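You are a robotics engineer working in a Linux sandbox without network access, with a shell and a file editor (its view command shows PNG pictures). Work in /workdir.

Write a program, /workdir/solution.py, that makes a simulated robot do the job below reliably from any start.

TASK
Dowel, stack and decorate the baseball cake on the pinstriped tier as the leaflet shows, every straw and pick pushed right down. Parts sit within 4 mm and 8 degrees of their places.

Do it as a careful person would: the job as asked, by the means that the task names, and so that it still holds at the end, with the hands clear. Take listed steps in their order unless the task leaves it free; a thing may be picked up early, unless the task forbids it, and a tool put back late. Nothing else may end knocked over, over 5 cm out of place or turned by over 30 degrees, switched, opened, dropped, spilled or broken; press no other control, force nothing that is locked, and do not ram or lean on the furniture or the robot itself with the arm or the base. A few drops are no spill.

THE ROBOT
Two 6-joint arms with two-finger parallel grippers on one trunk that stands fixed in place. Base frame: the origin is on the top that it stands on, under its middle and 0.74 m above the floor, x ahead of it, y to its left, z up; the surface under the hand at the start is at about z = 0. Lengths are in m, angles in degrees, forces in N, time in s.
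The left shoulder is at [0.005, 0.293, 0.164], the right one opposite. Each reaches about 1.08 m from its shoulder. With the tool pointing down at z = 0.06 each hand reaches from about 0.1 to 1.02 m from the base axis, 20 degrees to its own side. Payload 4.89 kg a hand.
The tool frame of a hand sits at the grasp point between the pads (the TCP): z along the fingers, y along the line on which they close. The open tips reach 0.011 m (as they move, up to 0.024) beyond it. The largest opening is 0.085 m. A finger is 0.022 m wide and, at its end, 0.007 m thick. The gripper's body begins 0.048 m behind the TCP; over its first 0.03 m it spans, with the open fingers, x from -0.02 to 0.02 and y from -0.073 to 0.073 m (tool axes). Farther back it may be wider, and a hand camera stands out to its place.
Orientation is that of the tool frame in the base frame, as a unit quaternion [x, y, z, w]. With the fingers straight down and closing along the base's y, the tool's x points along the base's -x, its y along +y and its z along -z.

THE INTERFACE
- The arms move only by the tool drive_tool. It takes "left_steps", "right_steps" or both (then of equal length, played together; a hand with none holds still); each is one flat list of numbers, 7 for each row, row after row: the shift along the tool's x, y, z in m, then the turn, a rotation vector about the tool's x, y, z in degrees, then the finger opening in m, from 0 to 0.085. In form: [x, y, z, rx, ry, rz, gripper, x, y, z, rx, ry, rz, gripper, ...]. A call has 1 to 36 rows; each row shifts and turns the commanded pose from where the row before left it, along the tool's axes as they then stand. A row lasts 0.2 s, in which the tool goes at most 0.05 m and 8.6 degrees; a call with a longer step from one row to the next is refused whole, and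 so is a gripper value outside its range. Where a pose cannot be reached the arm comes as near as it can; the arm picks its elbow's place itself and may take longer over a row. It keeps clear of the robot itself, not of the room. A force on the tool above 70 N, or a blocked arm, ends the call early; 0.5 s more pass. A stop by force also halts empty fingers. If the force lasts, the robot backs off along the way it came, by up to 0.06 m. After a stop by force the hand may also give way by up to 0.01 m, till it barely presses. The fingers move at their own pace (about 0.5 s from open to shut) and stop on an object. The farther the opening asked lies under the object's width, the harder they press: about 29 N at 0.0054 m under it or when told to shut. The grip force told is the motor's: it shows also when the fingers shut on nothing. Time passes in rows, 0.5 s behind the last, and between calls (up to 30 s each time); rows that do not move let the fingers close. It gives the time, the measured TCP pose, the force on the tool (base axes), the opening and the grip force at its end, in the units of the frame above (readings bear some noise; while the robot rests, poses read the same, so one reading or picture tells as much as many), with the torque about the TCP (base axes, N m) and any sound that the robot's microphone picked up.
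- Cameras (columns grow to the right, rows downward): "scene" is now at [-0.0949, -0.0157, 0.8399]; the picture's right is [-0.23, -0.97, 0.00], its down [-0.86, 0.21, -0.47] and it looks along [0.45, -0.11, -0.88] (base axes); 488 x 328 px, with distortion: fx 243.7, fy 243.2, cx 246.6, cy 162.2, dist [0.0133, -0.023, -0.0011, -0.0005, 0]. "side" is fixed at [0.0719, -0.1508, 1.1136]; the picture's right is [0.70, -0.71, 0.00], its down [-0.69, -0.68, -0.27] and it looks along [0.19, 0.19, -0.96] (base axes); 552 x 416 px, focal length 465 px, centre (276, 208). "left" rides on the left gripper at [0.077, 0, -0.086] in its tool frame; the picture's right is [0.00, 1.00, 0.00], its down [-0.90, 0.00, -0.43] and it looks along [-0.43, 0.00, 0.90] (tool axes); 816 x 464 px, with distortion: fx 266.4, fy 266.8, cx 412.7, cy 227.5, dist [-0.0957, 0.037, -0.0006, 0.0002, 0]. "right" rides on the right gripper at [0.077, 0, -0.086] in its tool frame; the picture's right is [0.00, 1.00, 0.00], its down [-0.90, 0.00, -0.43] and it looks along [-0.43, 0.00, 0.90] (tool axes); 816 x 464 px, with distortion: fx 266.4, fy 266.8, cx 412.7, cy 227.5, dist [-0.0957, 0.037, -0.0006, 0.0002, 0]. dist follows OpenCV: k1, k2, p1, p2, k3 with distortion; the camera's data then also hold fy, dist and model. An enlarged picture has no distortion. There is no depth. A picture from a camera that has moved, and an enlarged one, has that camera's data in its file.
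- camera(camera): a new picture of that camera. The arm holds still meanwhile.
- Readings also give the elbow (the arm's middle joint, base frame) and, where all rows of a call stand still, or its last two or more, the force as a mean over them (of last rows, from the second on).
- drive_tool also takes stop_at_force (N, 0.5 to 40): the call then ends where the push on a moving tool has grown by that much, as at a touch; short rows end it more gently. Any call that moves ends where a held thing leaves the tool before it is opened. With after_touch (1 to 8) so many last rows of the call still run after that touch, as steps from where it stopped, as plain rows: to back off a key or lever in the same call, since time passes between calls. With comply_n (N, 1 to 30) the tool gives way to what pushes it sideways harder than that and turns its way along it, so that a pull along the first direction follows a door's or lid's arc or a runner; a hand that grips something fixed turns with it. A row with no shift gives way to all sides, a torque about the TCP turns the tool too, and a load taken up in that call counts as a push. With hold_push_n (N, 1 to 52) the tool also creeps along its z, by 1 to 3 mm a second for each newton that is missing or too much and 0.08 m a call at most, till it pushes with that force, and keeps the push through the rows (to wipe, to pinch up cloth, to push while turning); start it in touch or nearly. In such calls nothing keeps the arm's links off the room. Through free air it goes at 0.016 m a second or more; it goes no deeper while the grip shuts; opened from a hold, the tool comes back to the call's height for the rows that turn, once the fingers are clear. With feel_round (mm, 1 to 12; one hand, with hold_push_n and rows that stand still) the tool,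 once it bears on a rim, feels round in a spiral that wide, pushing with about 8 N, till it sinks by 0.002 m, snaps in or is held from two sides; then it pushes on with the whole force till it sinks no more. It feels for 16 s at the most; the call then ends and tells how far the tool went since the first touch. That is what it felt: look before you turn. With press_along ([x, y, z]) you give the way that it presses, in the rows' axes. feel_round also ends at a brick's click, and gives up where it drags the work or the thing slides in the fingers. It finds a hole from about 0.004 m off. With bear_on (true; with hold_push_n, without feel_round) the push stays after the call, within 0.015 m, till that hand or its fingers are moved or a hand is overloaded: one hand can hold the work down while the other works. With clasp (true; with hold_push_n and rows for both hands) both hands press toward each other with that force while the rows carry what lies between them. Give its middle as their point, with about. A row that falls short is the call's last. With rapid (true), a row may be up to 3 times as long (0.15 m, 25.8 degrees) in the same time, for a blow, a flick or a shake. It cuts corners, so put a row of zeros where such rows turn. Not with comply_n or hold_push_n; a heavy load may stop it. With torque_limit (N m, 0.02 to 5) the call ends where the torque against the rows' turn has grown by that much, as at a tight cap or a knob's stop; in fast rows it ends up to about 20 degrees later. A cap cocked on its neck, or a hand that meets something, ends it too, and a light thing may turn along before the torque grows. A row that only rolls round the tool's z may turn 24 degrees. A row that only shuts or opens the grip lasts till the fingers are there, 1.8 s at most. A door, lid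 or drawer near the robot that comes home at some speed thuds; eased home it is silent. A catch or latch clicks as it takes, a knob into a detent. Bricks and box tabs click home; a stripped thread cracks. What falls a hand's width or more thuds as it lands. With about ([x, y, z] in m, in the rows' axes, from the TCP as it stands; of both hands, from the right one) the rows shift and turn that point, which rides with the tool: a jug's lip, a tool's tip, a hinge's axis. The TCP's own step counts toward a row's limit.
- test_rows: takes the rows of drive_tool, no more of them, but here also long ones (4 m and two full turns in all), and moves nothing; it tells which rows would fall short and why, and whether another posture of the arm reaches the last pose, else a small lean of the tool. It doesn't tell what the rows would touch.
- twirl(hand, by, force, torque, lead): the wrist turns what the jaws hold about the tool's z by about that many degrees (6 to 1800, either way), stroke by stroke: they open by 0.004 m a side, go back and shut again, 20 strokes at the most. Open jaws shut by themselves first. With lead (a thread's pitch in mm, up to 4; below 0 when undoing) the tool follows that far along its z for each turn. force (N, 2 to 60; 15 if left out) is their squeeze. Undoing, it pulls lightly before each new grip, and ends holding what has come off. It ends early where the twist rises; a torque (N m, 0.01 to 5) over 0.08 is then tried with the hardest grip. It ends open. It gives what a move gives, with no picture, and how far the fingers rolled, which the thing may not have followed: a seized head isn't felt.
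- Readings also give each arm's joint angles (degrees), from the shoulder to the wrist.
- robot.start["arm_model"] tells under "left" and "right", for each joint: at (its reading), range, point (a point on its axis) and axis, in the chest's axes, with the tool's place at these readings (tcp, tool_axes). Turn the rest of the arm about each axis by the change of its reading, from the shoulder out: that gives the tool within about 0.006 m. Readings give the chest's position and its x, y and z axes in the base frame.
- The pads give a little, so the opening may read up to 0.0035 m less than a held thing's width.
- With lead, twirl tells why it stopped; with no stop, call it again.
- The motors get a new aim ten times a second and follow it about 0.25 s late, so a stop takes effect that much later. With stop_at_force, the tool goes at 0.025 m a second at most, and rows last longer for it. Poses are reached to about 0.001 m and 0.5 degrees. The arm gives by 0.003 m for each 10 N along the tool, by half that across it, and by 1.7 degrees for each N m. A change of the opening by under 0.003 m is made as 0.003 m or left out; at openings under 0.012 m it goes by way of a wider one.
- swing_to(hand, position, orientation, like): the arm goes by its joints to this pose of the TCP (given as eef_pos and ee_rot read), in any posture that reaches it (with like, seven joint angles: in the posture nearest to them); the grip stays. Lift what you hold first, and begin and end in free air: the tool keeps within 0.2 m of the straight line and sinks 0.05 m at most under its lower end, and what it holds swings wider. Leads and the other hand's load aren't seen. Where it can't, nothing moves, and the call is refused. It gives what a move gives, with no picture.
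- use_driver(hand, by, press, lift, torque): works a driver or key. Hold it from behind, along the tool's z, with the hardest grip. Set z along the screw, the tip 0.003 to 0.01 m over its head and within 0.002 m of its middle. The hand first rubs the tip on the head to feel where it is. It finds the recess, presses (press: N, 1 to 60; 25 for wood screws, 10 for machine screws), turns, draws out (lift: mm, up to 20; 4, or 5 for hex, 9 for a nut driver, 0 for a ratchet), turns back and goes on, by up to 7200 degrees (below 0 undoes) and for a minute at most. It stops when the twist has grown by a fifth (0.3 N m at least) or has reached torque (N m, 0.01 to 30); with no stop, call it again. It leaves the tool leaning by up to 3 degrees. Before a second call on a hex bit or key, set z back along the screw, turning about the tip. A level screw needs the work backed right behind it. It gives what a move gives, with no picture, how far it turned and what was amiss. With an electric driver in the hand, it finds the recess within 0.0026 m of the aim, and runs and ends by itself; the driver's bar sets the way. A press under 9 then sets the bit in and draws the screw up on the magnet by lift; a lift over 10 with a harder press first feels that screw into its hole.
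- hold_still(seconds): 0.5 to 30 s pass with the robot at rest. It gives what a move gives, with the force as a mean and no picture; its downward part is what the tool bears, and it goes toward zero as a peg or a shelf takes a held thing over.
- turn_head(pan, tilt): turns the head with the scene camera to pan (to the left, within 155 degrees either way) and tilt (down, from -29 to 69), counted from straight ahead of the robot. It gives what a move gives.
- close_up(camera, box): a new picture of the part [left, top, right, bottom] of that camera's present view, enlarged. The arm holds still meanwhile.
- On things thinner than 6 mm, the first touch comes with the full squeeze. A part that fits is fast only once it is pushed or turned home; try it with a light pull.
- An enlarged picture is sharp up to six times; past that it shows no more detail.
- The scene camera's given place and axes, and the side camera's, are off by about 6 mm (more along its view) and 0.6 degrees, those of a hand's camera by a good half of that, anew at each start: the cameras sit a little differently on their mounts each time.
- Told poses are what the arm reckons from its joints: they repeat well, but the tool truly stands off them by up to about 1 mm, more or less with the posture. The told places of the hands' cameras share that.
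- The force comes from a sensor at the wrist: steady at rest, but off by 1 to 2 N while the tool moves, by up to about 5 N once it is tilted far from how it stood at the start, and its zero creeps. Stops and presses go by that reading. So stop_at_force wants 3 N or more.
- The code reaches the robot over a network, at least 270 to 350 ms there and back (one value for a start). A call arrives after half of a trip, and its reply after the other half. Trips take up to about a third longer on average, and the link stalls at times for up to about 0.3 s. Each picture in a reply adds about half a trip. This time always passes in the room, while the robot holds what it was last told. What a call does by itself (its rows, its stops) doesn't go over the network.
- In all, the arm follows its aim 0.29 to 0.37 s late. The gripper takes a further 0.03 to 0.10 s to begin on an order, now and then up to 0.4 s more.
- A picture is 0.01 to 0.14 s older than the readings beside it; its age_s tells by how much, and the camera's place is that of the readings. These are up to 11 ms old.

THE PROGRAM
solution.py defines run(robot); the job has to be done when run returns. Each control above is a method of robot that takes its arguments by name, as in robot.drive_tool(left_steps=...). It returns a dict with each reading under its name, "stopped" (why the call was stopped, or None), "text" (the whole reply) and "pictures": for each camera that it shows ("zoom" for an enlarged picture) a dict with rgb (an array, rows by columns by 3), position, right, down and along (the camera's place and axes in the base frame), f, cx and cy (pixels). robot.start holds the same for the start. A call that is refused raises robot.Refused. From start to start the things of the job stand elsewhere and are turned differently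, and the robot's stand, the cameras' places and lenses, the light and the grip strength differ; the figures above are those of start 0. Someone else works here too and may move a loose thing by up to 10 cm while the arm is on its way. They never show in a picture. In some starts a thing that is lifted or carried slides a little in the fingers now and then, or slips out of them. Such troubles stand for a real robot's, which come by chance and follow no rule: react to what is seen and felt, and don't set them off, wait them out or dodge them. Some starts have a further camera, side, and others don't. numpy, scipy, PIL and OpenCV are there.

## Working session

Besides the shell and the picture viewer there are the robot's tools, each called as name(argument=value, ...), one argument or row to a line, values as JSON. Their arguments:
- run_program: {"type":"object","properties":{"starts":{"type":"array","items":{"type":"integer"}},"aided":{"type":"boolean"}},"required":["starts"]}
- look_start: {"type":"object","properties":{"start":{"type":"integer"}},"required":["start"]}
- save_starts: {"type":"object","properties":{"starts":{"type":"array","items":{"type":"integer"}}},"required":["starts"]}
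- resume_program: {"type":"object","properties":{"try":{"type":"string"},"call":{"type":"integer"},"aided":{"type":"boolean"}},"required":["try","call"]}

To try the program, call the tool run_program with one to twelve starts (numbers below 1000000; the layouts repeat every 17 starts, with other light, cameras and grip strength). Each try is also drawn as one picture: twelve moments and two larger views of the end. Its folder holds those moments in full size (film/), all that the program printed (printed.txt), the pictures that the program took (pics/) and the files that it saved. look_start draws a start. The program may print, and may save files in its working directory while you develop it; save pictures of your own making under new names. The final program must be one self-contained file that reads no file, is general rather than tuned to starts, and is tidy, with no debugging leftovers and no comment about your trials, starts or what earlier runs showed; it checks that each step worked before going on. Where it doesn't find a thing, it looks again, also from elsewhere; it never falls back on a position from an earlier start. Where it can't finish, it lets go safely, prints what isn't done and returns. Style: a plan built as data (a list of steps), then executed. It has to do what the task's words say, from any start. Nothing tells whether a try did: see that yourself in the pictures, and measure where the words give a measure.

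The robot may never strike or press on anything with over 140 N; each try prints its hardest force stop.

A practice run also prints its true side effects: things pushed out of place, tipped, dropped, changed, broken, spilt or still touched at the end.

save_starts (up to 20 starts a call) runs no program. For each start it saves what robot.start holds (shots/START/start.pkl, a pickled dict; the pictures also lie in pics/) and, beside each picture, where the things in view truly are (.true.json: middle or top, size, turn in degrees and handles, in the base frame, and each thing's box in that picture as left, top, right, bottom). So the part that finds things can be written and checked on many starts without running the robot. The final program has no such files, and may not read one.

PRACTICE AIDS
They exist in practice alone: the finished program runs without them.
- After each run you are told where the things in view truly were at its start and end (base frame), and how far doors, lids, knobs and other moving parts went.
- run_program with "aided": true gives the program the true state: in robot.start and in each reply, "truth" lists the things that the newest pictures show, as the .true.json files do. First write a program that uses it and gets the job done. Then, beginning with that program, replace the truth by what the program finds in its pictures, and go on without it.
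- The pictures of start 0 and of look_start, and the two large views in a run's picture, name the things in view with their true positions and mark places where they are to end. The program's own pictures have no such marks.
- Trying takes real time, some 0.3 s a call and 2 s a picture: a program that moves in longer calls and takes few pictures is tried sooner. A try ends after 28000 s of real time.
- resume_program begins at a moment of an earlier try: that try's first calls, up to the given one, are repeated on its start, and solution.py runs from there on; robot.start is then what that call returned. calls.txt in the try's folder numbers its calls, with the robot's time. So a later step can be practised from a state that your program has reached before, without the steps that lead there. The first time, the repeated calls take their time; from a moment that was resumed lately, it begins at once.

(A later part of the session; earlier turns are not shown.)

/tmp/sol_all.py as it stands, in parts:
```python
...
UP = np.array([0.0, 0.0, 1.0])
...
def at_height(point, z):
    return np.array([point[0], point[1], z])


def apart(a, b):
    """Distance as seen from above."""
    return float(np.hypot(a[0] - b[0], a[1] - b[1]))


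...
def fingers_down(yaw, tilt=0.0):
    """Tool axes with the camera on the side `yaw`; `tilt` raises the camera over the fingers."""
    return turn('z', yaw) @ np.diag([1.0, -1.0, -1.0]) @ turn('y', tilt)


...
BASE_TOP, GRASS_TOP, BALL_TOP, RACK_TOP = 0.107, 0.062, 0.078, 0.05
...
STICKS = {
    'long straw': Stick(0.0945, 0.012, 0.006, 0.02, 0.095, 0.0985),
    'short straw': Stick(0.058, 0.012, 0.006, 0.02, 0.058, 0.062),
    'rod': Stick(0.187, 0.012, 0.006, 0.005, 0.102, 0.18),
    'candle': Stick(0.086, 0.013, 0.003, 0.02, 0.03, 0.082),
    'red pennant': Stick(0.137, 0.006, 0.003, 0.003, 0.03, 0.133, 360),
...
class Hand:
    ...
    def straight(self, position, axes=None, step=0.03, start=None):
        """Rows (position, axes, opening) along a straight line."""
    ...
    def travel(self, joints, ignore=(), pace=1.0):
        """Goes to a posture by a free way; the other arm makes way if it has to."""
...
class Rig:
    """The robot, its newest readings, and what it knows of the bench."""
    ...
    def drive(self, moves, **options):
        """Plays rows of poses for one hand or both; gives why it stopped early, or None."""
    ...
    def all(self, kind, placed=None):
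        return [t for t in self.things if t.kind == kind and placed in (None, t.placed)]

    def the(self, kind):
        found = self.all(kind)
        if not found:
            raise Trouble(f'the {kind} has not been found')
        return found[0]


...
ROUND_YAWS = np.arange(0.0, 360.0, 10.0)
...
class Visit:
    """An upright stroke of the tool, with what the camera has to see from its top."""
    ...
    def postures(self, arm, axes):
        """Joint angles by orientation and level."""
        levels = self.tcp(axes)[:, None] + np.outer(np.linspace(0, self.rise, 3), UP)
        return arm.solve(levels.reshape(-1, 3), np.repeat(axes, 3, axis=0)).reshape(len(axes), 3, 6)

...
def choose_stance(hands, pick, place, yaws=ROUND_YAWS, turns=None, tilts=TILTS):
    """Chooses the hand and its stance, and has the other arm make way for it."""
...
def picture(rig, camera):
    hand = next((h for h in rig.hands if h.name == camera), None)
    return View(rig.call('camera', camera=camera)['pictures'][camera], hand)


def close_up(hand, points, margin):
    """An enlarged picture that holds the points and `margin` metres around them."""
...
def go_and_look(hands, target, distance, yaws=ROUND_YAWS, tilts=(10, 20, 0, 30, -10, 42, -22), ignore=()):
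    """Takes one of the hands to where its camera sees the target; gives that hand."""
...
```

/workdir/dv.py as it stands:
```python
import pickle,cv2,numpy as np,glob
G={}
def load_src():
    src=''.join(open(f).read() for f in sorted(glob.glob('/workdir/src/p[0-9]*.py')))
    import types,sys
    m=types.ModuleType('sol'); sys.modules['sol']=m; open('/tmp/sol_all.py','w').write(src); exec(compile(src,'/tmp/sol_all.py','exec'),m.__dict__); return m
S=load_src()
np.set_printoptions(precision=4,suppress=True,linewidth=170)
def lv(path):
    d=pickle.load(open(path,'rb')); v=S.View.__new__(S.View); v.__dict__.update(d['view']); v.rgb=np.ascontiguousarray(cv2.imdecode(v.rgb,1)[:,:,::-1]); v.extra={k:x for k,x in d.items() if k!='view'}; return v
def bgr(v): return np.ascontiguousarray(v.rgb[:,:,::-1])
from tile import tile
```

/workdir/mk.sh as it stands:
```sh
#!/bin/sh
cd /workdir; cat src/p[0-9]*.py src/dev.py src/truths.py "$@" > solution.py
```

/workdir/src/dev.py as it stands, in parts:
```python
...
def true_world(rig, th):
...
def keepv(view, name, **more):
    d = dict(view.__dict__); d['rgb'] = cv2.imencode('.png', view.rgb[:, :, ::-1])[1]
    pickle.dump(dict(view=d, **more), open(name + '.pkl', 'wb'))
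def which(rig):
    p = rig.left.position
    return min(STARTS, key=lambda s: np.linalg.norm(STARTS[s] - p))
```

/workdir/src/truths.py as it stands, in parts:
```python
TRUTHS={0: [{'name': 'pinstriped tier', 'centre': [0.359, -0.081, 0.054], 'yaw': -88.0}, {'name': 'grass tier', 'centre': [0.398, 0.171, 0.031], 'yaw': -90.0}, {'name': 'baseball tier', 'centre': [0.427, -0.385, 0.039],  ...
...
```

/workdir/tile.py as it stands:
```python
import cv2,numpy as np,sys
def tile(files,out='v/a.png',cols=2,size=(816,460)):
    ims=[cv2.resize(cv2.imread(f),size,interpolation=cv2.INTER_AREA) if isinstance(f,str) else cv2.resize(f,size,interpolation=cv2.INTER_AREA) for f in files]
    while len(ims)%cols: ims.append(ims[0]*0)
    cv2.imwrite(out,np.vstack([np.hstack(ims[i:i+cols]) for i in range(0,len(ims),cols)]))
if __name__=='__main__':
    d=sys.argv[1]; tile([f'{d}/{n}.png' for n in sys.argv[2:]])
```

View /workdir/v/a.png

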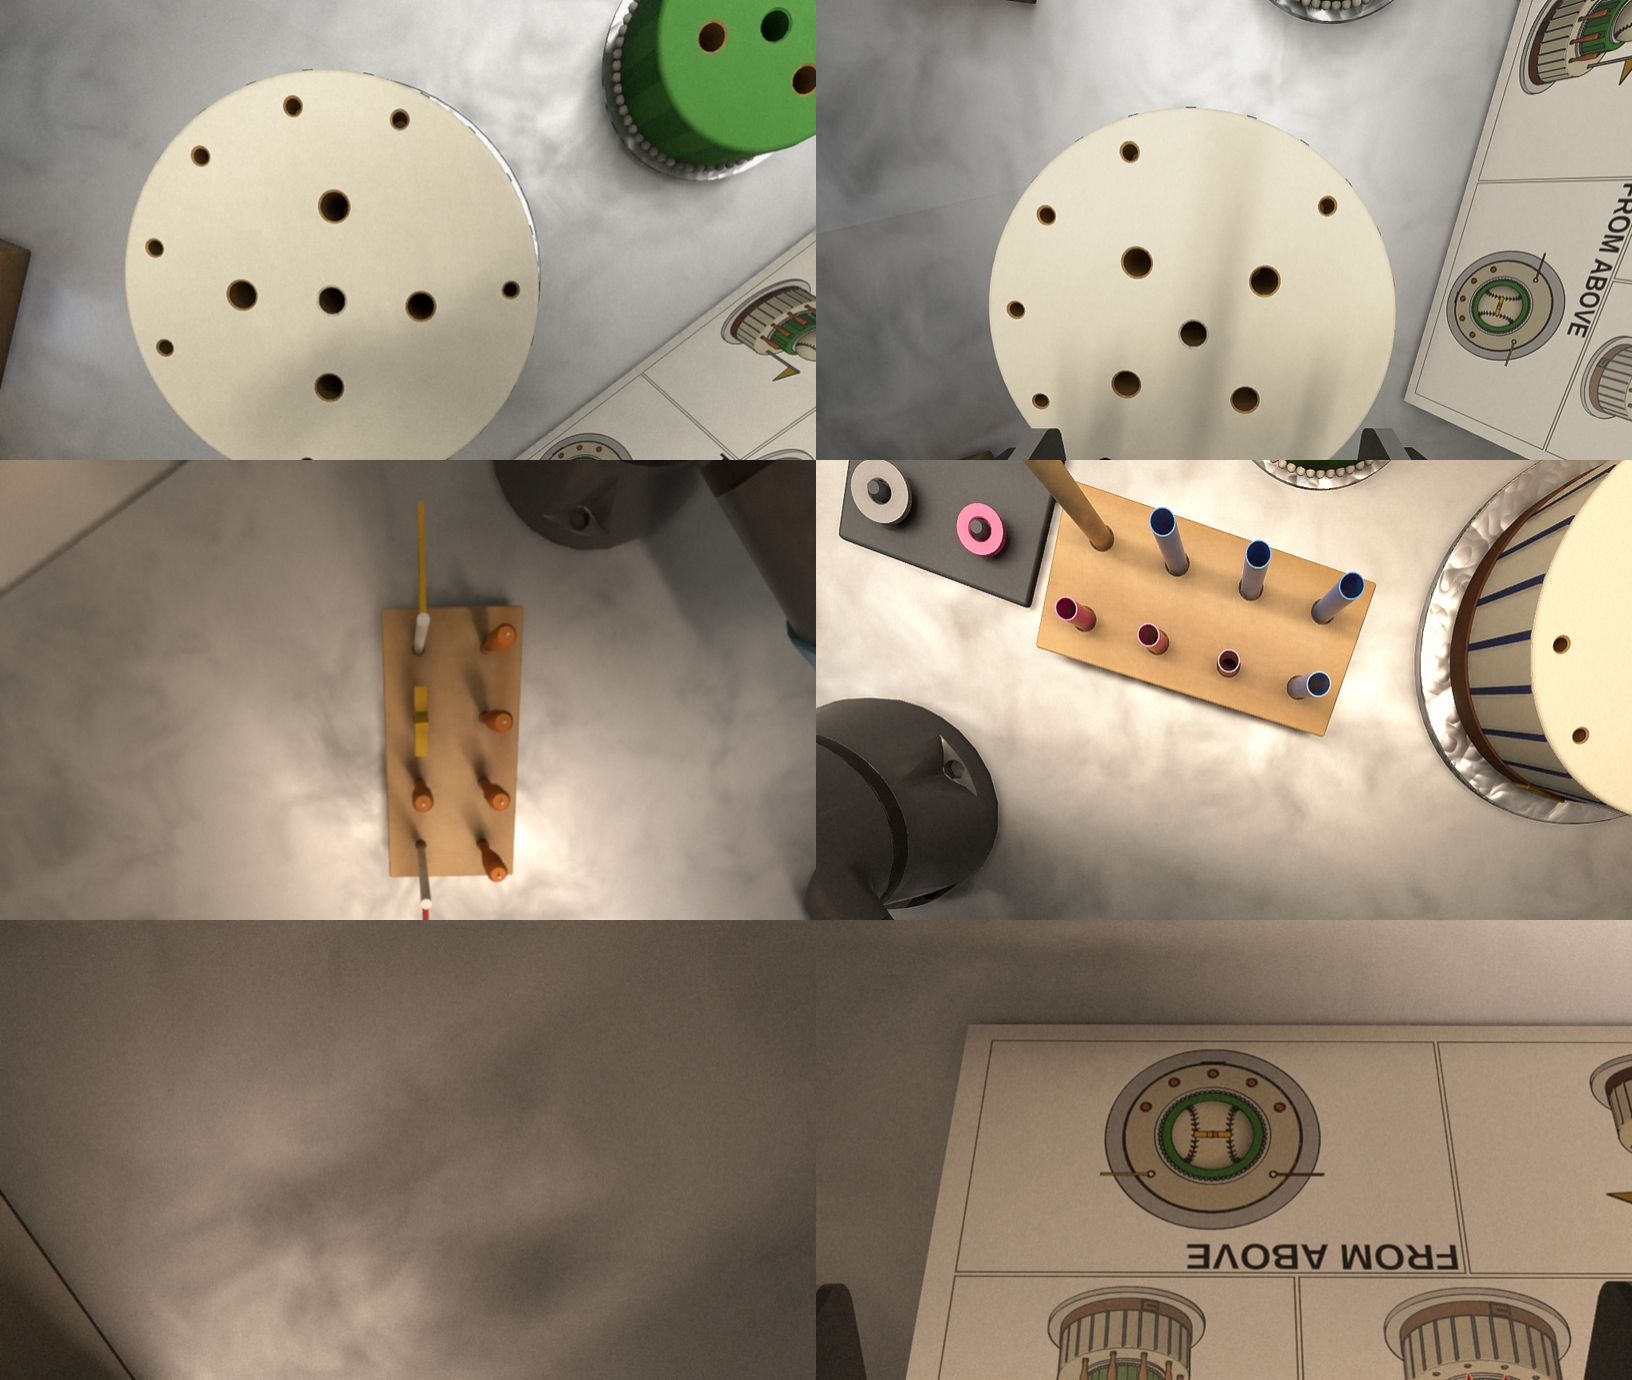

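```bash
cd /workdir; python3 - <<'EOF'
import re
s=open('src/dev.py').read()
s=s[:s.index('def which(rig):')]+'''def which(rig, foot=None):
    if foot is None:
        t = rig.robot.start['truth']; t = t['things'] if isinstance(t, dict) else t
        get = lambda th: np.array([x['centre'][:2] for n in ('pinstriped tier', 'grass tier') for x in th if x['name'] == n])
        return min(TRUTHS, key=lambda s: abs(get(TRUTHS[s]) - get(t)).sum())
    return min(TRUTHS, key=lambda s: apart(TRUTHS[s][0]['centre'], foot))
'''
open('src/dev.py','w').write(s)
EOF
cat > e13.py <<'EOF'
def run(robot):
    rig = Rig(robot); R, L = rig.right, rig.left
    s = which(rig); true_world(rig, TRUTHS[s]); print('layout', s)
    rig.room.neighbour = max(rig.room.neighbour, rig.all('rack')[0].foot[1] + 0.13)
    rig.drive({h: (lambda r: r + r[-1:] * 2)(h.straight(np.array([0.47, h.position[1], 0.4]), fingers_down(180, 25))) for h in rig.hands})
    for h in rig.hands:
        keepv(picture(rig, h.name), 'first_' + h.name)
    b, g, ball = rig.the('base'), rig.the('grass'), rig.the('ball')
    def look(name, hands, thing, z, d, m, **k):
        try:
            t = thing.foot + z * UP; h = go_and_look(hands, t, d, ignore=[x for x in rig.things if apart(x.foot, t) < 0.09], **k)
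            keepv(close_up(h, t, m), name + '_' + h.name); return h
        except Trouble as e: print(name, e)
    for i, (yaw, d) in enumerate(((180, 0.27), (60, 0.22), (300, 0.22))):
        look('cal%d' % i, [L if s % 2 else R], b, BASE_TOP, d, 0.11, yaws=yaw + np.arange(-40., 41, 10))
    look('grass', rig.hands, g, GRASS_TOP, 0.22, 0.07)
    look('straws', rig.hands, rig.all('rack')[0], 0.08, 0.3, 0.12)
    look('ball', [R], ball, BALL_TOP, 0.2, 0.06)
    look('picks', rig.hands, rig.all('rack')[1], 0.08, 0.3, 0.13)
    kinds = ['long straw', 'short straw', 'rod', 'candle', 'red pennant', 'yellow pennant', 'star']
    for kind in kinds[s % 2::2]:
        t = rig.all(kind)[s % len(rig.all(kind))]; k = STICKS[kind]
        v = Visit(t.foot + k.grip * UP, 0.045, 0.03, [t.foot + k.length * UP], [t])
        try:
            st = choose_stance(rig.hands, v, v, yaws=ROUND_YAWS if not k.flat else np.array([t.yaw + 90, t.yaw - 90]), turns=[0])
            h = st.hand; h.opening = 0.03
            h.travel(v.postures(h.arm, st.pick_axes[None])[0, -1])
            keepv(close_up(h, [t.foot + k.length * UP, at_height(t.foot, RACK_TOP)], 0.035), 'pre_' + kind.replace(' ', '_'), foot=t.foot, yaw=t.yaw, kind=kind)
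        except Trouble as e: print(kind, e)
EOF
./mk.sh e13.py
```

```text
(no output)
```

run_program(
  starts=[19,20,21,22,24,25,26,27,28,31,32,33],
  aided=true,
)

```text
start 19: the program ran to its end; ended at 51 s after 25 calls; force stops 0; side effects: none; picture: runs/020_start19/film.png
truly, at the start (base frame, m): pinstriped tier middle [0.353, -0.121, 0.054], turned -93.0 degrees; grass tier middle [0.44, 0.161, 0.031], turned -83.0 degrees; baseball tier middle [0.45, -0.379, 0.039], turned 57.0 degrees; long dowel straw middle [0.27, 0.053, 0.067], turned 94.0 degrees; long dowel straw middle [0.309, 0.148, 0.067], turned 94.0 degrees; long dowel straw middle [0.312, 0.102, 0.067], turned 94.0 degrees; long dowel straw middle [0.316, 0.056, 0.067], turned 94.0 degrees; short dowel straw middle [0.261, 0.191, 0.049], turned 94.0 degrees; short dowel straw middle [0.264, 0.145, 0.049], turned 94.0 degrees; short dowel straw middle [0.267, 0.099, 0.049], turned 94.0 degrees; centre rod middle [0.306, 0.194, 0.099], turned 94.0 degrees; bat candle middle [0.209, -0.34, 0.063], turned 106.0 degrees; bat candle middle [0.222, -0.384, 0.063], turned 106.0 degrees; bat candle middle [0.235, -0.428, 0.063], turned 106.0 degrees; bat candle middle [0.247, -0.473, 0.063], turned 106.0 degrees; bat candle middle [0.266, -0.371, 0.063], turned 106.0 degrees
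truly, at the end (base frame, m): pinstriped tier middle [0.353, -0.121, 0.054], turned -93.0 degrees; grass tier middle [0.44, 0.161, 0.031], turned -83.0 degrees; baseball tier middle [0.45, -0.379, 0.039], turned 57.0 degrees; long dowel straw middle [0.27, 0.053, 0.067], turned 94.0 degrees; long dowel straw middle [0.309, 0.148, 0.067], turned 94.0 degrees; long dowel straw middle [0.312, 0.102, 0.067], turned 94.0 degrees; long dowel straw middle [0.316, 0.056, 0.067], turned 94.0 degrees; short dowel straw middle [0.261, 0.191, 0.049], turned 94.0 degrees; short dowel straw middle [0.264, 0.145, 0.049], turned 94.0 degrees; short dowel straw middle [0.267, 0.099, 0.049], turned 94.0 degrees; centre rod middle [0.306, 0.194, 0.099], turned 94.0 degrees; bat candle middle [0.209, -0.34, 0.063], turned 106.0 degrees; bat candle middle [0.222, -0.384, 0.063], turned 106.0 degrees; bat candle middle [0.235, -0.428, 0.063], turned 106.0 degrees; bat candle middle [0.247, -0.473, 0.063], turned 106.0 degrees; bat candle middle [0.266, -0.371, 0.063], turned 106.0 degrees
layout 2
star no arm can get there

start 20: the program ran to its end; ended at 73 s after 27 calls; force stops 0; side effects: none; picture: runs/020_start20/film.png
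truly, at the start (base frame, m): pinstriped tier middle [0.362, -0.035, 0.054], turned -91.0 degrees; grass tier middle [0.345, 0.266, 0.031], turned -91.0 degrees; baseball tier middle [0.373, -0.254, 0.039], turned 93.0 degrees; long dowel straw middle [0.151, 0.171, 0.067], turned 80.0 degrees; long dowel straw middle [0.212, 0.254, 0.067], turned 80.0 degrees; long dowel straw middle [0.204, 0.208, 0.067], turned 80.0 degrees; long dowel straw middle [0.196, 0.163, 0.067], turned 80.0 degrees; short dowel straw middle [0.175, 0.307, 0.049], turned 80.0 degrees; short dowel straw middle [0.167, 0.262, 0.049], turned 80.0 degrees; short dowel straw middle [0.159, 0.216, 0.049], turned 80.0 degrees; centre rod middle [0.22, 0.299, 0.099], turned 80.0 degrees; bat candle middle [0.177, -0.244, 0.063], turned 102.0 degrees; bat candle middle [0.186, -0.289, 0.063], turned 102.0 degrees; bat candle middle [0.196, -0.334, 0.063], turned 102.0 degrees; bat candle middle [0.205, -0.379, 0.063], turned 102.0 degrees; bat candle middle [0.231, -0.28, 0.063], turned 102.0 degrees
truly, at the end (base frame, m): pinstriped tier middle [0.362, -0.035, 0.054], turned -91.0 degrees; grass tier middle [0.345, 0.266, 0.031], turned -91.0 degrees; baseball tier middle [0.373, -0.254, 0.039], turned 93.0 degrees; long dowel straw middle [0.151, 0.171, 0.067], turned 80.0 degrees; long dowel straw middle [0.212, 0.254, 0.067], turned 80.0 degrees; long dowel straw middle [0.204, 0.208, 0.067], turned 80.0 degrees; long dowel straw middle [0.196, 0.163, 0.067], turned 80.0 degrees; short dowel straw middle [0.175, 0.307, 0.049], turned 80.0 degrees; short dowel straw middle [0.167, 0.262, 0.049], turned 80.0 degrees; short dowel straw middle [0.159, 0.216, 0.049], turned 80.0 degrees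; centre rod middle [0.22, 0.299, 0.099], turned 80.0 degrees; bat candle middle [0.177, -0.244, 0.063], turned 102.0 degrees; bat candle middle [0.186, -0.289, 0.063], turned 102.0 degrees; bat candle middle [0.196, -0.334, 0.063], turned 102.0 degrees; bat candle middle [0.205, -0.379, 0.063], turned 102.0 degrees; bat candle middle [0.231, -0.28, 0.063], turned 102.0 degrees
layout 3

start 21: the program ran to its end; ended at 47 s after 22 calls; force stops 0; side effects: none; picture: runs/020_start21/film.png
truly, at the start (base frame, m): pinstriped tier middle [0.315, -0.429, 0.054], turned -94.0 degrees; grass tier middle [0.431, -0.18, 0.031], turned -86.0 degrees; baseball tier middle [0.369, -0.666, 0.039], turned -27.0 degrees; long dowel straw middle [0.26, -0.231, 0.067], turned 90.0 degrees; long dowel straw middle [0.306, -0.139, 0.067], turned 90.0 degrees; long dowel straw middle [0.306, -0.185, 0.067], turned 90.0 degrees; long dowel straw middle [0.306, -0.231, 0.067], turned 90.0 degrees; short dowel straw middle [0.26, -0.093, 0.049], turned 90.0 degrees; short dowel straw middle [0.26, -0.139, 0.049], turned 90.0 degrees; short dowel straw middle [0.26, -0.185, 0.049], turned 90.0 degrees; centre rod middle [0.306, -0.093, 0.099], turned 90.0 degrees; bat candle middle [0.189, -0.653, 0.063], turned 86.0 degrees; bat candle middle [0.185, -0.698, 0.063], turned 86.0 degrees; bat candle middle [0.182, -0.744, 0.063], turned 86.0 degrees; bat candle middle [0.178, -0.79, 0.063], turned 86.0 degrees; bat candle middle [0.231, -0.702, 0.063], turned 86.0 degrees
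truly, at the end (base frame, m): pinstriped tier middle [0.315, -0.429, 0.054], turned -94.0 degrees; grass tier middle [0.431, -0.18, 0.031], turned -86.0 degrees; baseball tier middle [0.369, -0.666, 0.039], turned -27.0 degrees; long dowel straw middle [0.26, -0.231, 0.067], turned 90.0 degrees; long dowel straw middle [0.306, -0.139, 0.067], turned 90.0 degrees; long dowel straw middle [0.306, -0.185, 0.067], turned 90.0 degrees; long dowel straw middle [0.306, -0.231, 0.067], turned 90.0 degrees; short dowel straw middle [0.26, -0.093, 0.049], turned 90.0 degrees; short dowel straw middle [0.26, -0.139, 0.049], turned 90.0 degrees; short dowel straw middle [0.26, -0.185, 0.049], turned 90.0 degrees; centre rod middle [0.306, -0.093, 0.099], turned 90.0 degrees; bat candle middle [0.189, -0.653, 0.063], turned 86.0 degrees; bat candle middle [0.185, -0.698, 0.063], turned 86.0 degrees; bat candle middle [0.182, -0.744, 0.063], turned 86.0 degrees; bat candle middle [0.178, -0.79, 0.063], turned 86.0 degrees; bat candle middle [0.231, -0.702, 0.063], turned 86.0 degrees
layout 4
red pennant no arm can get there
star no arm can get there

start 22: the program ran to its end; ended at 52 s after 24 calls; force stops 0; side effects: none; picture: runs/020_start22/film.png
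truly, at the start (base frame, m): pinstriped tier middle [0.298, -0.067, 0.054], turned -92.0 degrees; grass tier middle [0.399, 0.203, 0.031], turned -90.0 degrees; baseball tier middle [0.404, -0.3, 0.039], turned -174.0 degrees; long dowel straw middle [0.218, 0.12, 0.067], turned 97.0 degrees; long dowel straw middle [0.254, 0.217, 0.067], turned 97.0 degrees; long dowel straw middle [0.259, 0.171, 0.067], turned 97.0 degrees; long dowel straw middle [0.264, 0.125, 0.067], turned 97.0 degrees; short dowel straw middle [0.203, 0.257, 0.049], turned 97.0 degrees; short dowel straw middle [0.208, 0.211, 0.049], turned 97.0 degrees; short dowel straw middle [0.213, 0.166, 0.049], turned 97.0 degrees; centre rod middle [0.248, 0.262, 0.099], turned 97.0 degrees; bat candle middle [0.153, -0.308, 0.063], turned 115.0 degrees; bat candle middle [0.173, -0.349, 0.063], turned 115.0 degrees; bat candle middle [0.193, -0.391, 0.063], turned 115.0 degrees; bat candle middle [0.212, -0.433, 0.063], turned 115.0 degrees; bat candle middle [0.214, -0.33, 0.063], turned 115.0 degrees
truly, at the end (base frame, m): pinstriped tier middle [0.298, -0.067, 0.054], turned -92.0 degrees; grass tier middle [0.399, 0.203, 0.031], turned -90.0 degrees; baseball tier middle [0.404, -0.3, 0.039], turned -174.0 degrees; long dowel straw middle [0.218, 0.12, 0.067], turned 97.0 degrees; long dowel straw middle [0.254, 0.217, 0.067], turned 97.0 degrees; long dowel straw middle [0.259, 0.171, 0.067], turned 97.0 degrees; long dowel straw middle [0.264, 0.125, 0.067], turned 97.0 degrees; short dowel straw middle [0.203, 0.257, 0.049], turned 97.0 degrees; short dowel straw middle [0.208, 0.211, 0.049], turned 97.0 degrees; short dowel straw middle [0.213, 0.166, 0.049], turned 97.0 degrees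; centre rod middle [0.248, 0.262, 0.099], turned 97.0 degrees; bat candle middle [0.153, -0.308, 0.063], turned 115.0 degrees; bat candle middle [0.173, -0.349, 0.063], turned 115.0 degrees; bat candle middle [0.193, -0.391, 0.063], turned 115.0 degrees; bat candle middle [0.212, -0.433, 0.063], turned 115.0 degrees; bat candle middle [0.214, -0.33, 0.063], turned 115.0 degrees
layout 5

start 24: the program ran to its end; ended at 53 s after 24 calls; force stops 0; side effects: none; picture: runs/020_start24/film.png
truly, at the start (base frame, m): pinstriped tier middle [0.352, -0.223, 0.054], turned -90.0 degrees; grass tier middle [0.442, 0.009, 0.031], turned -87.0 degrees; baseball tier middle [0.517, -0.555, 0.039], turned -144.0 degrees; long dowel straw middle [0.238, -0.054, 0.067], turned 86.0 degrees; long dowel straw middle [0.291, 0.034, 0.067], turned 86.0 degrees; long dowel straw middle [0.288, -0.011, 0.067], turned 86.0 degrees; long dowel straw middle [0.284, -0.057, 0.067], turned 86.0 degrees; short dowel straw middle [0.249, 0.084, 0.049], turned 86.0 degrees; short dowel straw middle [0.245, 0.038, 0.049], turned 86.0 degrees; short dowel straw middle [0.242, -0.008, 0.049], turned 86.0 degrees; centre rod middle [0.295, 0.08, 0.099], turned 86.0 degrees; bat candle middle [0.331, -0.486, 0.063], turned 95.0 degrees; bat candle middle [0.335, -0.532, 0.063], turned 95.0 degrees; bat candle middle [0.339, -0.578, 0.063], turned 95.0 degrees; bat candle middle [0.343, -0.624, 0.063], turned 95.0 degrees; bat candle middle [0.381, -0.528, 0.063], turned 95.0 degrees
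truly, at the end (base frame, m): pinstriped tier middle [0.352, -0.223, 0.054], turned -90.0 degrees; grass tier middle [0.442, 0.009, 0.031], turned -87.0 degrees; baseball tier middle [0.517, -0.555, 0.039], turned -144.0 degrees; long dowel straw middle [0.238, -0.054, 0.067], turned 86.0 degrees; long dowel straw middle [0.291, 0.034, 0.067], turned 86.0 degrees; long dowel straw middle [0.288, -0.011, 0.067], turned 86.0 degrees; long dowel straw middle [0.284, -0.057, 0.067], turned 86.0 degrees; short dowel straw middle [0.249, 0.084, 0.049], turned 86.0 degrees; short dowel straw middle [0.245, 0.038, 0.049], turned 86.0 degrees; short dowel straw middle [0.242, -0.008, 0.049], turned 86.0 degrees; centre rod middle [0.295, 0.08, 0.099], turned 86.0 degrees; bat candle middle [0.331, -0.486, 0.063], turned 95.0 degrees; bat candle middle [0.335, -0.532, 0.063], turned 95.0 degrees; bat candle middle [0.339, -0.578, 0.063], turned 95.0 degrees; bat candle middle [0.343, -0.624, 0.063], turned 95.0 degrees; bat candle middle [0.381, -0.528, 0.063], turned 95.0 degrees
layout 7

start 25: the program ran to its end; ended at 54 s after 24 calls; force stops 0; side effects: none; picture: runs/020_start25/film.png
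truly, at the start (base frame, m): pinstriped tier middle [0.369, -0.425, 0.054], turned -89.0 degrees; grass tier middle [0.428, -0.161, 0.031], turned -80.0 degrees; baseball tier middle [0.439, -0.676, 0.039], turned 46.0 degrees; long dowel straw middle [0.264, -0.253, 0.067], turned 94.0 degrees; long dowel straw middle [0.304, -0.158, 0.067], turned 94.0 degrees; long dowel straw middle [0.307, -0.204, 0.067], turned 94.0 degrees; long dowel straw middle [0.31, -0.25, 0.067], turned 94.0 degrees; short dowel straw middle [0.255, -0.116, 0.049], turned 94.0 degrees; short dowel straw middle [0.258, -0.161, 0.049], turned 94.0 degrees; short dowel straw middle [0.261, -0.207, 0.049], turned 94.0 degrees; centre rod middle [0.3, -0.112, 0.099], turned 94.0 degrees; bat candle middle [0.172, -0.625, 0.063], turned 98.0 degrees; bat candle middle [0.178, -0.671, 0.063], turned 98.0 degrees; bat candle middle [0.184, -0.717, 0.063], turned 98.0 degrees; bat candle middle [0.19, -0.762, 0.063], turned 98.0 degrees; bat candle middle [0.223, -0.665, 0.063], turned 98.0 degrees
truly, at the end (base frame, m): pinstriped tier middle [0.369, -0.425, 0.054], turned -89.0 degrees; grass tier middle [0.428, -0.161, 0.031], turned -80.0 degrees; baseball tier middle [0.439, -0.676, 0.039], turned 46.0 degrees; long dowel straw middle [0.264, -0.253, 0.067], turned 94.0 degrees; long dowel straw middle [0.304, -0.158, 0.067], turned 94.0 degrees; long dowel straw middle [0.307, -0.204, 0.067], turned 94.0 degrees; long dowel straw middle [0.31, -0.25, 0.067], turned 94.0 degrees; short dowel straw middle [0.255, -0.116, 0.049], turned 94.0 degrees; short dowel straw middle [0.258, -0.161, 0.049], turned 94.0 degrees; short dowel straw middle [0.261, -0.207, 0.049], turned 94.0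 degrees; centre rod middle [0.3, -0.112, 0.099], turned 94.0 degrees; bat candle middle [0.172, -0.625, 0.063], turned 98.0 degrees; bat candle middle [0.178, -0.671, 0.063], turned 98.0 degrees; bat candle middle [0.184, -0.717, 0.063], turned 98.0 degrees; bat candle middle [0.19, -0.762, 0.063], turned 98.0 degrees; bat candle middle [0.223, -0.665, 0.063], turned 98.0 degrees
layout 8
star no arm can get there

start 26: the program ran to its end; ended at 47 s after 23 calls; force stops 0; side effects: none; picture: runs/020_start26/film.png
truly, at the start (base frame, m): pinstriped tier middle [0.389, -0.124, 0.054], turned -90.0 degrees; grass tier middle [0.433, 0.146, 0.031], turned -93.0 degrees; baseball tier middle [0.566, -0.334, 0.039], turned -18.0 degrees; long dowel straw middle [0.197, 0.059, 0.067], turned 107.0 degrees; long dowel straw middle [0.214, 0.16, 0.067], turned 107.0 degrees; long dowel straw middle [0.227, 0.116, 0.067], turned 107.0 degrees; long dowel straw middle [0.241, 0.072, 0.067], turned 107.0 degrees; short dowel straw middle [0.157, 0.191, 0.049], turned 107.0 degrees; short dowel straw middle [0.17, 0.147, 0.049], turned 107.0 degrees; short dowel straw middle [0.183, 0.103, 0.049], turned 107.0 degrees; centre rod middle [0.201, 0.204, 0.099], turned 107.0 degrees; bat candle middle [0.289, -0.353, 0.063], turned 84.0 degrees; bat candle middle [0.33, -0.404, 0.063], turned 84.0 degrees; pennant middle [0.338, -0.33, 0.072], turned 84.0 degrees; pennant middle [0.317, -0.523, 0.072], turned -96.0 degrees; cake leaflet middle [0.628, 0.028, 0.133], turned -90.0 degrees
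truly, at the end (base frame, m): pinstriped tier middle [0.389, -0.124, 0.054], turned -90.0 degrees; grass tier middle [0.433, 0.146, 0.031], turned -93.0 degrees; baseball tier middle [0.566, -0.334, 0.039], turned -18.0 degrees; long dowel straw middle [0.197, 0.059, 0.067], turned 107.0 degrees; long dowel straw middle [0.214, 0.16, 0.067], turned 107.0 degrees; long dowel straw middle [0.227, 0.116, 0.067], turned 107.0 degrees; long dowel straw middle [0.241, 0.072, 0.067], turned 107.0 degrees; short dowel straw middle [0.157, 0.191, 0.049], turned 107.0 degrees; short dowel straw middle [0.17, 0.147, 0.049], turned 107.0 degrees; short dowel straw middle [0.183, 0.103, 0.049], turned 107.0 degrees; centre rod middle [0.201, 0.204, 0.099], turned 107.0 degrees; bat candle middle [0.289, -0.353, 0.063], turned 84.0 degrees; bat candle middle [0.284, -0.399, 0.063], turned 84.0 degrees; bat candle middle [0.279, -0.445, 0.063], turned 84.0 degrees; bat candle middle [0.274, -0.49, 0.063], turned 84.0 degrees; bat candle middle [0.33, -0.404, 0.063], turned 84.0 degrees
layout 9

start 27: the program ran to its end; ended at 54 s after 25 calls; force stops 0; side effects: none; picture: runs/020_start27/film.png
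truly, at the start (base frame, m): pinstriped tier middle [0.333, -0.119, 0.054], turned 95.0 degrees; grass tier middle [0.362, 0.116, 0.031], turned -82.0 degrees; baseball tier middle [0.465, -0.385, 0.039], turned -29.0 degrees; long dowel straw middle [0.175, 0.063, 0.067], turned 104.0 degrees; long dowel straw middle [0.198, 0.163, 0.067], turned 104.0 degrees; long dowel straw middle [0.209, 0.118, 0.067], turned 104.0 degrees; long dowel straw middle [0.22, 0.073, 0.067], turned 104.0 degrees; short dowel straw middle [0.142, 0.197, 0.049], turned 104.0 degrees; short dowel straw middle [0.153, 0.152, 0.049], turned 104.0 degrees; short dowel straw middle [0.164, 0.107, 0.049], turned 104.0 degrees; centre rod middle [0.187, 0.208, 0.099], turned 104.0 degrees; bat candle middle [0.261, -0.388, 0.063], turned 68.0 degrees; bat candle middle [0.244, -0.431, 0.063], turned 68.0 degrees; bat candle middle [0.226, -0.474, 0.063], turned 68.0 degrees; bat candle middle [0.209, -0.516, 0.063], turned 68.0 degrees; bat candle middle [0.286, -0.449, 0.063], turned 68.0 degrees
truly, at the end (base frame, m): pinstriped tier middle [0.333, -0.119, 0.054], turned 95.0 degrees; grass tier middle [0.362, 0.116, 0.031], turned -82.0 degrees; baseball tier middle [0.465, -0.385, 0.039], turned -29.0 degrees; long dowel straw middle [0.175, 0.063, 0.067], turned 104.0 degrees; long dowel straw middle [0.198, 0.163, 0.067], turned 104.0 degrees; long dowel straw middle [0.209, 0.118, 0.067], turned 104.0 degrees; long dowel straw middle [0.22, 0.073, 0.067], turned 104.0 degrees; short dowel straw middle [0.142, 0.197, 0.049], turned 104.0 degrees; short dowel straw middle [0.153, 0.152, 0.049], turned 104.0 degrees; short dowel straw middle [0.164, 0.107, 0.049], turned 104.0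 degrees; centre rod middle [0.187, 0.208, 0.099], turned 104.0 degrees; bat candle middle [0.261, -0.388, 0.063], turned 68.0 degrees; bat candle middle [0.244, -0.431, 0.063], turned 68.0 degrees; bat candle middle [0.226, -0.474, 0.063], turned 68.0 degrees; bat candle middle [0.209, -0.516, 0.063], turned 68.0 degrees; bat candle middle [0.286, -0.449, 0.063], turned 68.0 degrees
layout 10
star no arm can get there

start 28: the program ran to its end; ended at 45 s after 23 calls; force stops 0; side effects: none; picture: runs/020_start28/film.png
truly, at the start (base frame, m): pinstriped tier middle [0.307, -0.08, 0.054], turned -93.0 degrees; grass tier middle [0.35, 0.181, 0.031], turned -108.0 degrees; baseball tier middle [0.47, -0.315, 0.039], turned 49.0 degrees; long dowel straw middle [0.142, 0.107, 0.067], turned 85.0 degrees; long dowel straw middle [0.197, 0.194, 0.067], turned 85.0 degrees; long dowel straw middle [0.192, 0.148, 0.067], turned 85.0 degrees; long dowel straw middle [0.188, 0.102, 0.067], turned 85.0 degrees; short dowel straw middle [0.155, 0.244, 0.049], turned 85.0 degrees; short dowel straw middle [0.151, 0.198, 0.049], turned 85.0 degrees; centre rod middle [0.201, 0.24, 0.099], turned 85.0 degrees; bat candle middle [0.228, -0.352, 0.063], turned 108.0 degrees; bat candle middle [0.243, -0.396, 0.063], turned 108.0 degrees; bat candle middle [0.257, -0.44, 0.063], turned 108.0 degrees; bat candle middle [0.272, -0.483, 0.063], turned 108.0 degrees; bat candle middle [0.286, -0.381, 0.063], turned 108.0 degrees; pennant middle [0.263, -0.311, 0.072], turned 108.0 degrees
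truly, at the end (base frame, m): pinstriped tier middle [0.307, -0.08, 0.054], turned -93.0 degrees; grass tier middle [0.35, 0.181, 0.031], turned -108.0 degrees; baseball tier middle [0.47, -0.315, 0.039], turned 49.0 degrees; long dowel straw middle [0.142, 0.107, 0.067], turned 85.0 degrees; long dowel straw middle [0.197, 0.194, 0.067], turned 85.0 degrees; long dowel straw middle [0.192, 0.148, 0.067], turned 85.0 degrees; long dowel straw middle [0.188, 0.102, 0.067], turned 85.0 degrees; short dowel straw middle [0.155, 0.244, 0.049], turned 85.0 degrees; short dowel straw middle [0.151, 0.198, 0.049], turned 85.0 degrees; short dowel straw middle [0.147, 0.152, 0.049], turned 85.0 degrees; centre rod middle [0.201, 0.24, 0.099], turned 85.0 degrees; bat candle middle [0.228, -0.352, 0.063], turned 108.0 degrees; bat candle middle [0.243, -0.396, 0.063], turned 108.0 degrees; bat candle middle [0.257, -0.44, 0.063], turned 108.0 degrees; bat candle middle [0.272, -0.483, 0.063], turned 108.0 degrees; bat candle middle [0.286, -0.381, 0.063], turned 108.0 degrees
layout 11

start 31: the program ran to its end; ended at 52 s after 25 calls; force stops 0; side effects: none; picture: runs/020_start31/film.png
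truly, at the start (base frame, m): pinstriped tier middle [0.365, -0.132, 0.054], turned -88.0 degrees; grass tier middle [0.433, 0.105, 0.031], turned -91.0 degrees; baseball tier middle [0.535, -0.433, 0.039], turned -11.0 degrees; long dowel straw middle [0.217, 0.068, 0.067], turned 84.0 degrees; long dowel straw middle [0.272, 0.155, 0.067], turned 84.0 degrees; long dowel straw middle [0.267, 0.109, 0.067], turned 84.0 degrees; long dowel straw middle [0.263, 0.063, 0.067], turned 84.0 degrees; short dowel straw middle [0.231, 0.205, 0.049], turned 84.0 degrees; short dowel straw middle [0.226, 0.159, 0.049], turned 84.0 degrees; short dowel straw middle [0.222, 0.113, 0.049], turned 84.0 degrees; centre rod middle [0.276, 0.201, 0.099], turned 84.0 degrees; bat candle middle [0.222, -0.362, 0.063], turned 80.0 degrees; bat candle middle [0.214, -0.407, 0.063], turned 80.0 degrees; bat candle middle [0.206, -0.453, 0.063], turned 80.0 degrees; bat candle middle [0.198, -0.498, 0.063], turned 80.0 degrees; bat candle middle [0.26, -0.415, 0.063], turned 80.0 degrees
truly, at the end (base frame, m): pinstriped tier middle [0.365, -0.132, 0.054], turned -88.0 degrees; grass tier middle [0.433, 0.105, 0.031], turned -91.0 degrees; baseball tier middle [0.535, -0.433, 0.039], turned -11.0 degrees; long dowel straw middle [0.217, 0.068, 0.067], turned 84.0 degrees; long dowel straw middle [0.272, 0.155, 0.067], turned 84.0 degrees; long dowel straw middle [0.267, 0.109, 0.067], turned 84.0 degrees; long dowel straw middle [0.263, 0.063, 0.067], turned 84.0 degrees; short dowel straw middle [0.231, 0.205, 0.049], turned 84.0 degrees; short dowel straw middle [0.226, 0.159, 0.049], turned 84.0 degrees; short dowel straw middle [0.222, 0.113, 0.049], turned 84.0 degrees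; centre rod middle [0.276, 0.201, 0.099], turned 84.0 degrees; bat candle middle [0.222, -0.362, 0.063], turned 80.0 degrees; bat candle middle [0.214, -0.407, 0.063], turned 80.0 degrees; bat candle middle [0.206, -0.453, 0.063], turned 80.0 degrees; bat candle middle [0.198, -0.498, 0.063], turned 80.0 degrees; bat candle middle [0.26, -0.415, 0.063], turned 80.0 degrees
layout 14
star no arm can get there

start 32: the program ran to its end; ended at 61 s after 25 calls; force stops 0; side effects: none; picture: runs/020_start32/film.png
truly, at the start (base frame, m): pinstriped tier middle [0.384, -0.128, 0.054], turned -94.0 degrees; grass tier middle [0.404, 0.168, 0.031], turned -86.0 degrees; baseball tier middle [0.518, -0.33, 0.039], turned 94.0 degrees; long dowel straw middle [0.16, 0.064, 0.067], turned 85.0 degrees; long dowel straw middle [0.214, 0.152, 0.067], turned 85.0 degrees; long dowel straw middle [0.21, 0.106, 0.067], turned 85.0 degrees; long dowel straw middle [0.206, 0.061, 0.067], turned 85.0 degrees; short dowel straw middle [0.172, 0.202, 0.049], turned 85.0 degrees; short dowel straw middle [0.168, 0.156, 0.049], turned 85.0 degrees; short dowel straw middle [0.164, 0.11, 0.049], turned 85.0 degrees; centre rod middle [0.217, 0.198, 0.099], turned 85.0 degrees; bat candle middle [0.264, -0.359, 0.063], turned 62.0 degrees; bat candle middle [0.242, -0.4, 0.063], turned 62.0 degrees; bat candle middle [0.22, -0.44, 0.063], turned 62.0 degrees; bat candle middle [0.198, -0.481, 0.063], turned 62.0 degrees; bat candle middle [0.282, -0.422, 0.063], turned 62.0 degrees
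truly, at the end (base frame, m): pinstriped tier middle [0.384, -0.128, 0.054], turned -94.0 degrees; grass tier middle [0.404, 0.168, 0.031], turned -86.0 degrees; baseball tier middle [0.518, -0.33, 0.039], turned 94.0 degrees; long dowel straw middle [0.16, 0.064, 0.067], turned 85.0 degrees; long dowel straw middle [0.214, 0.152, 0.067], turned 85.0 degrees; long dowel straw middle [0.21, 0.106, 0.067], turned 85.0 degrees; long dowel straw middle [0.206, 0.061, 0.067], turned 85.0 degrees; short dowel straw middle [0.172, 0.202, 0.049], turned 85.0 degrees; short dowel straw middle [0.168, 0.156, 0.049], turned 85.0 degrees; short dowel straw middle [0.164, 0.11, 0.049], turned 85.0 degrees; centre rod middle [0.217, 0.198, 0.099], turned 85.0 degrees; bat candle middle [0.264, -0.359, 0.063], turned 62.0 degrees; bat candle middle [0.242, -0.4, 0.063], turned 62.0 degrees; bat candle middle [0.22, -0.44, 0.063], turned 62.0 degrees; bat candle middle [0.198, -0.481, 0.063], turned 62.0 degrees; bat candle middle [0.282, -0.422, 0.063], turned 62.0 degrees
layout 15

start 33: the program ran to its end; ended at 55 s after 25 calls; force stops 0; side effects: none; picture: runs/020_start33/film.png
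truly, at the start (base frame, m): pinstriped tier middle [0.34, -0.032, 0.054], turned -90.0 degrees; grass tier middle [0.435, 0.193, 0.031], turned -85.0 degrees; baseball tier middle [0.588, -0.234, 0.039], turned -64.0 degrees; long dowel straw middle [0.182, 0.147, 0.067], turned 86.0 degrees; long dowel straw middle [0.234, 0.235, 0.067], turned 86.0 degrees; long dowel straw middle [0.231, 0.189, 0.067], turned 86.0 degrees; long dowel straw middle [0.228, 0.144, 0.067], turned 86.0 degrees; short dowel straw middle [0.192, 0.284, 0.049], turned 86.0 degrees; short dowel straw middle [0.188, 0.238, 0.049], turned 86.0 degrees; short dowel straw middle [0.185, 0.193, 0.049], turned 86.0 degrees; centre rod middle [0.237, 0.281, 0.099], turned 86.0 degrees; bat candle middle [0.214, -0.277, 0.063], turned 117.0 degrees; bat candle middle [0.235, -0.318, 0.063], turned 117.0 degrees; bat candle middle [0.256, -0.359, 0.063], turned 117.0 degrees; bat candle middle [0.276, -0.4, 0.063], turned 117.0 degrees; bat candle middle [0.276, -0.297, 0.063], turned 117.0 degrees
truly, at the end (base frame, m): pinstriped tier middle [0.34, -0.032, 0.054], turned -90.0 degrees; grass tier middle [0.435, 0.193, 0.031], turned -85.0 degrees; baseball tier middle [0.588, -0.234, 0.039], turned -64.0 degrees; long dowel straw middle [0.182, 0.147, 0.067], turned 86.0 degrees; long dowel straw middle [0.234, 0.235, 0.067], turned 86.0 degrees; long dowel straw middle [0.231, 0.189, 0.067], turned 86.0 degrees; long dowel straw middle [0.228, 0.144, 0.067], turned 86.0 degrees; short dowel straw middle [0.192, 0.284, 0.049], turned 86.0 degrees; short dowel straw middle [0.188, 0.238, 0.049], turned 86.0 degrees; short dowel straw middle [0.185, 0.193, 0.049], turned 86.0 degrees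; centre rod middle [0.237, 0.281, 0.099], turned 86.0 degrees; bat candle middle [0.214, -0.277, 0.063], turned 117.0 degrees; bat candle middle [0.235, -0.318, 0.063], turned 117.0 degrees; bat candle middle [0.256, -0.359, 0.063], turned 117.0 degrees; bat candle middle [0.276, -0.4, 0.063], turned 117.0 degrees; bat candle middle [0.276, -0.297, 0.063], turned 117.0 degrees
layout 16
star no arm can get there
```

```bash
cd /workdir; python3 -c "
from dv import *
ims=[]
for s,n in ((19,'pre_long_straw'),(20,'pre_short_straw'),(21,'pre_rod'),(22,'pre_candle'),(19,'pre_red_pennant'),(24,'pre_yellow_pennant'),(26,'pre_candle'),(27,'pre_long_straw'),(33,'pre_rod'),(19,'ball_right'),(22,'ball_right'),(25,'ball_right')):
    d='runs/020_start%d/'%s
    v=lv(d+n+'.pkl'); ims+=[bgr(v)]
tile(ims,cols=3,size=(544,306))
"
```

```text
(no output)
```

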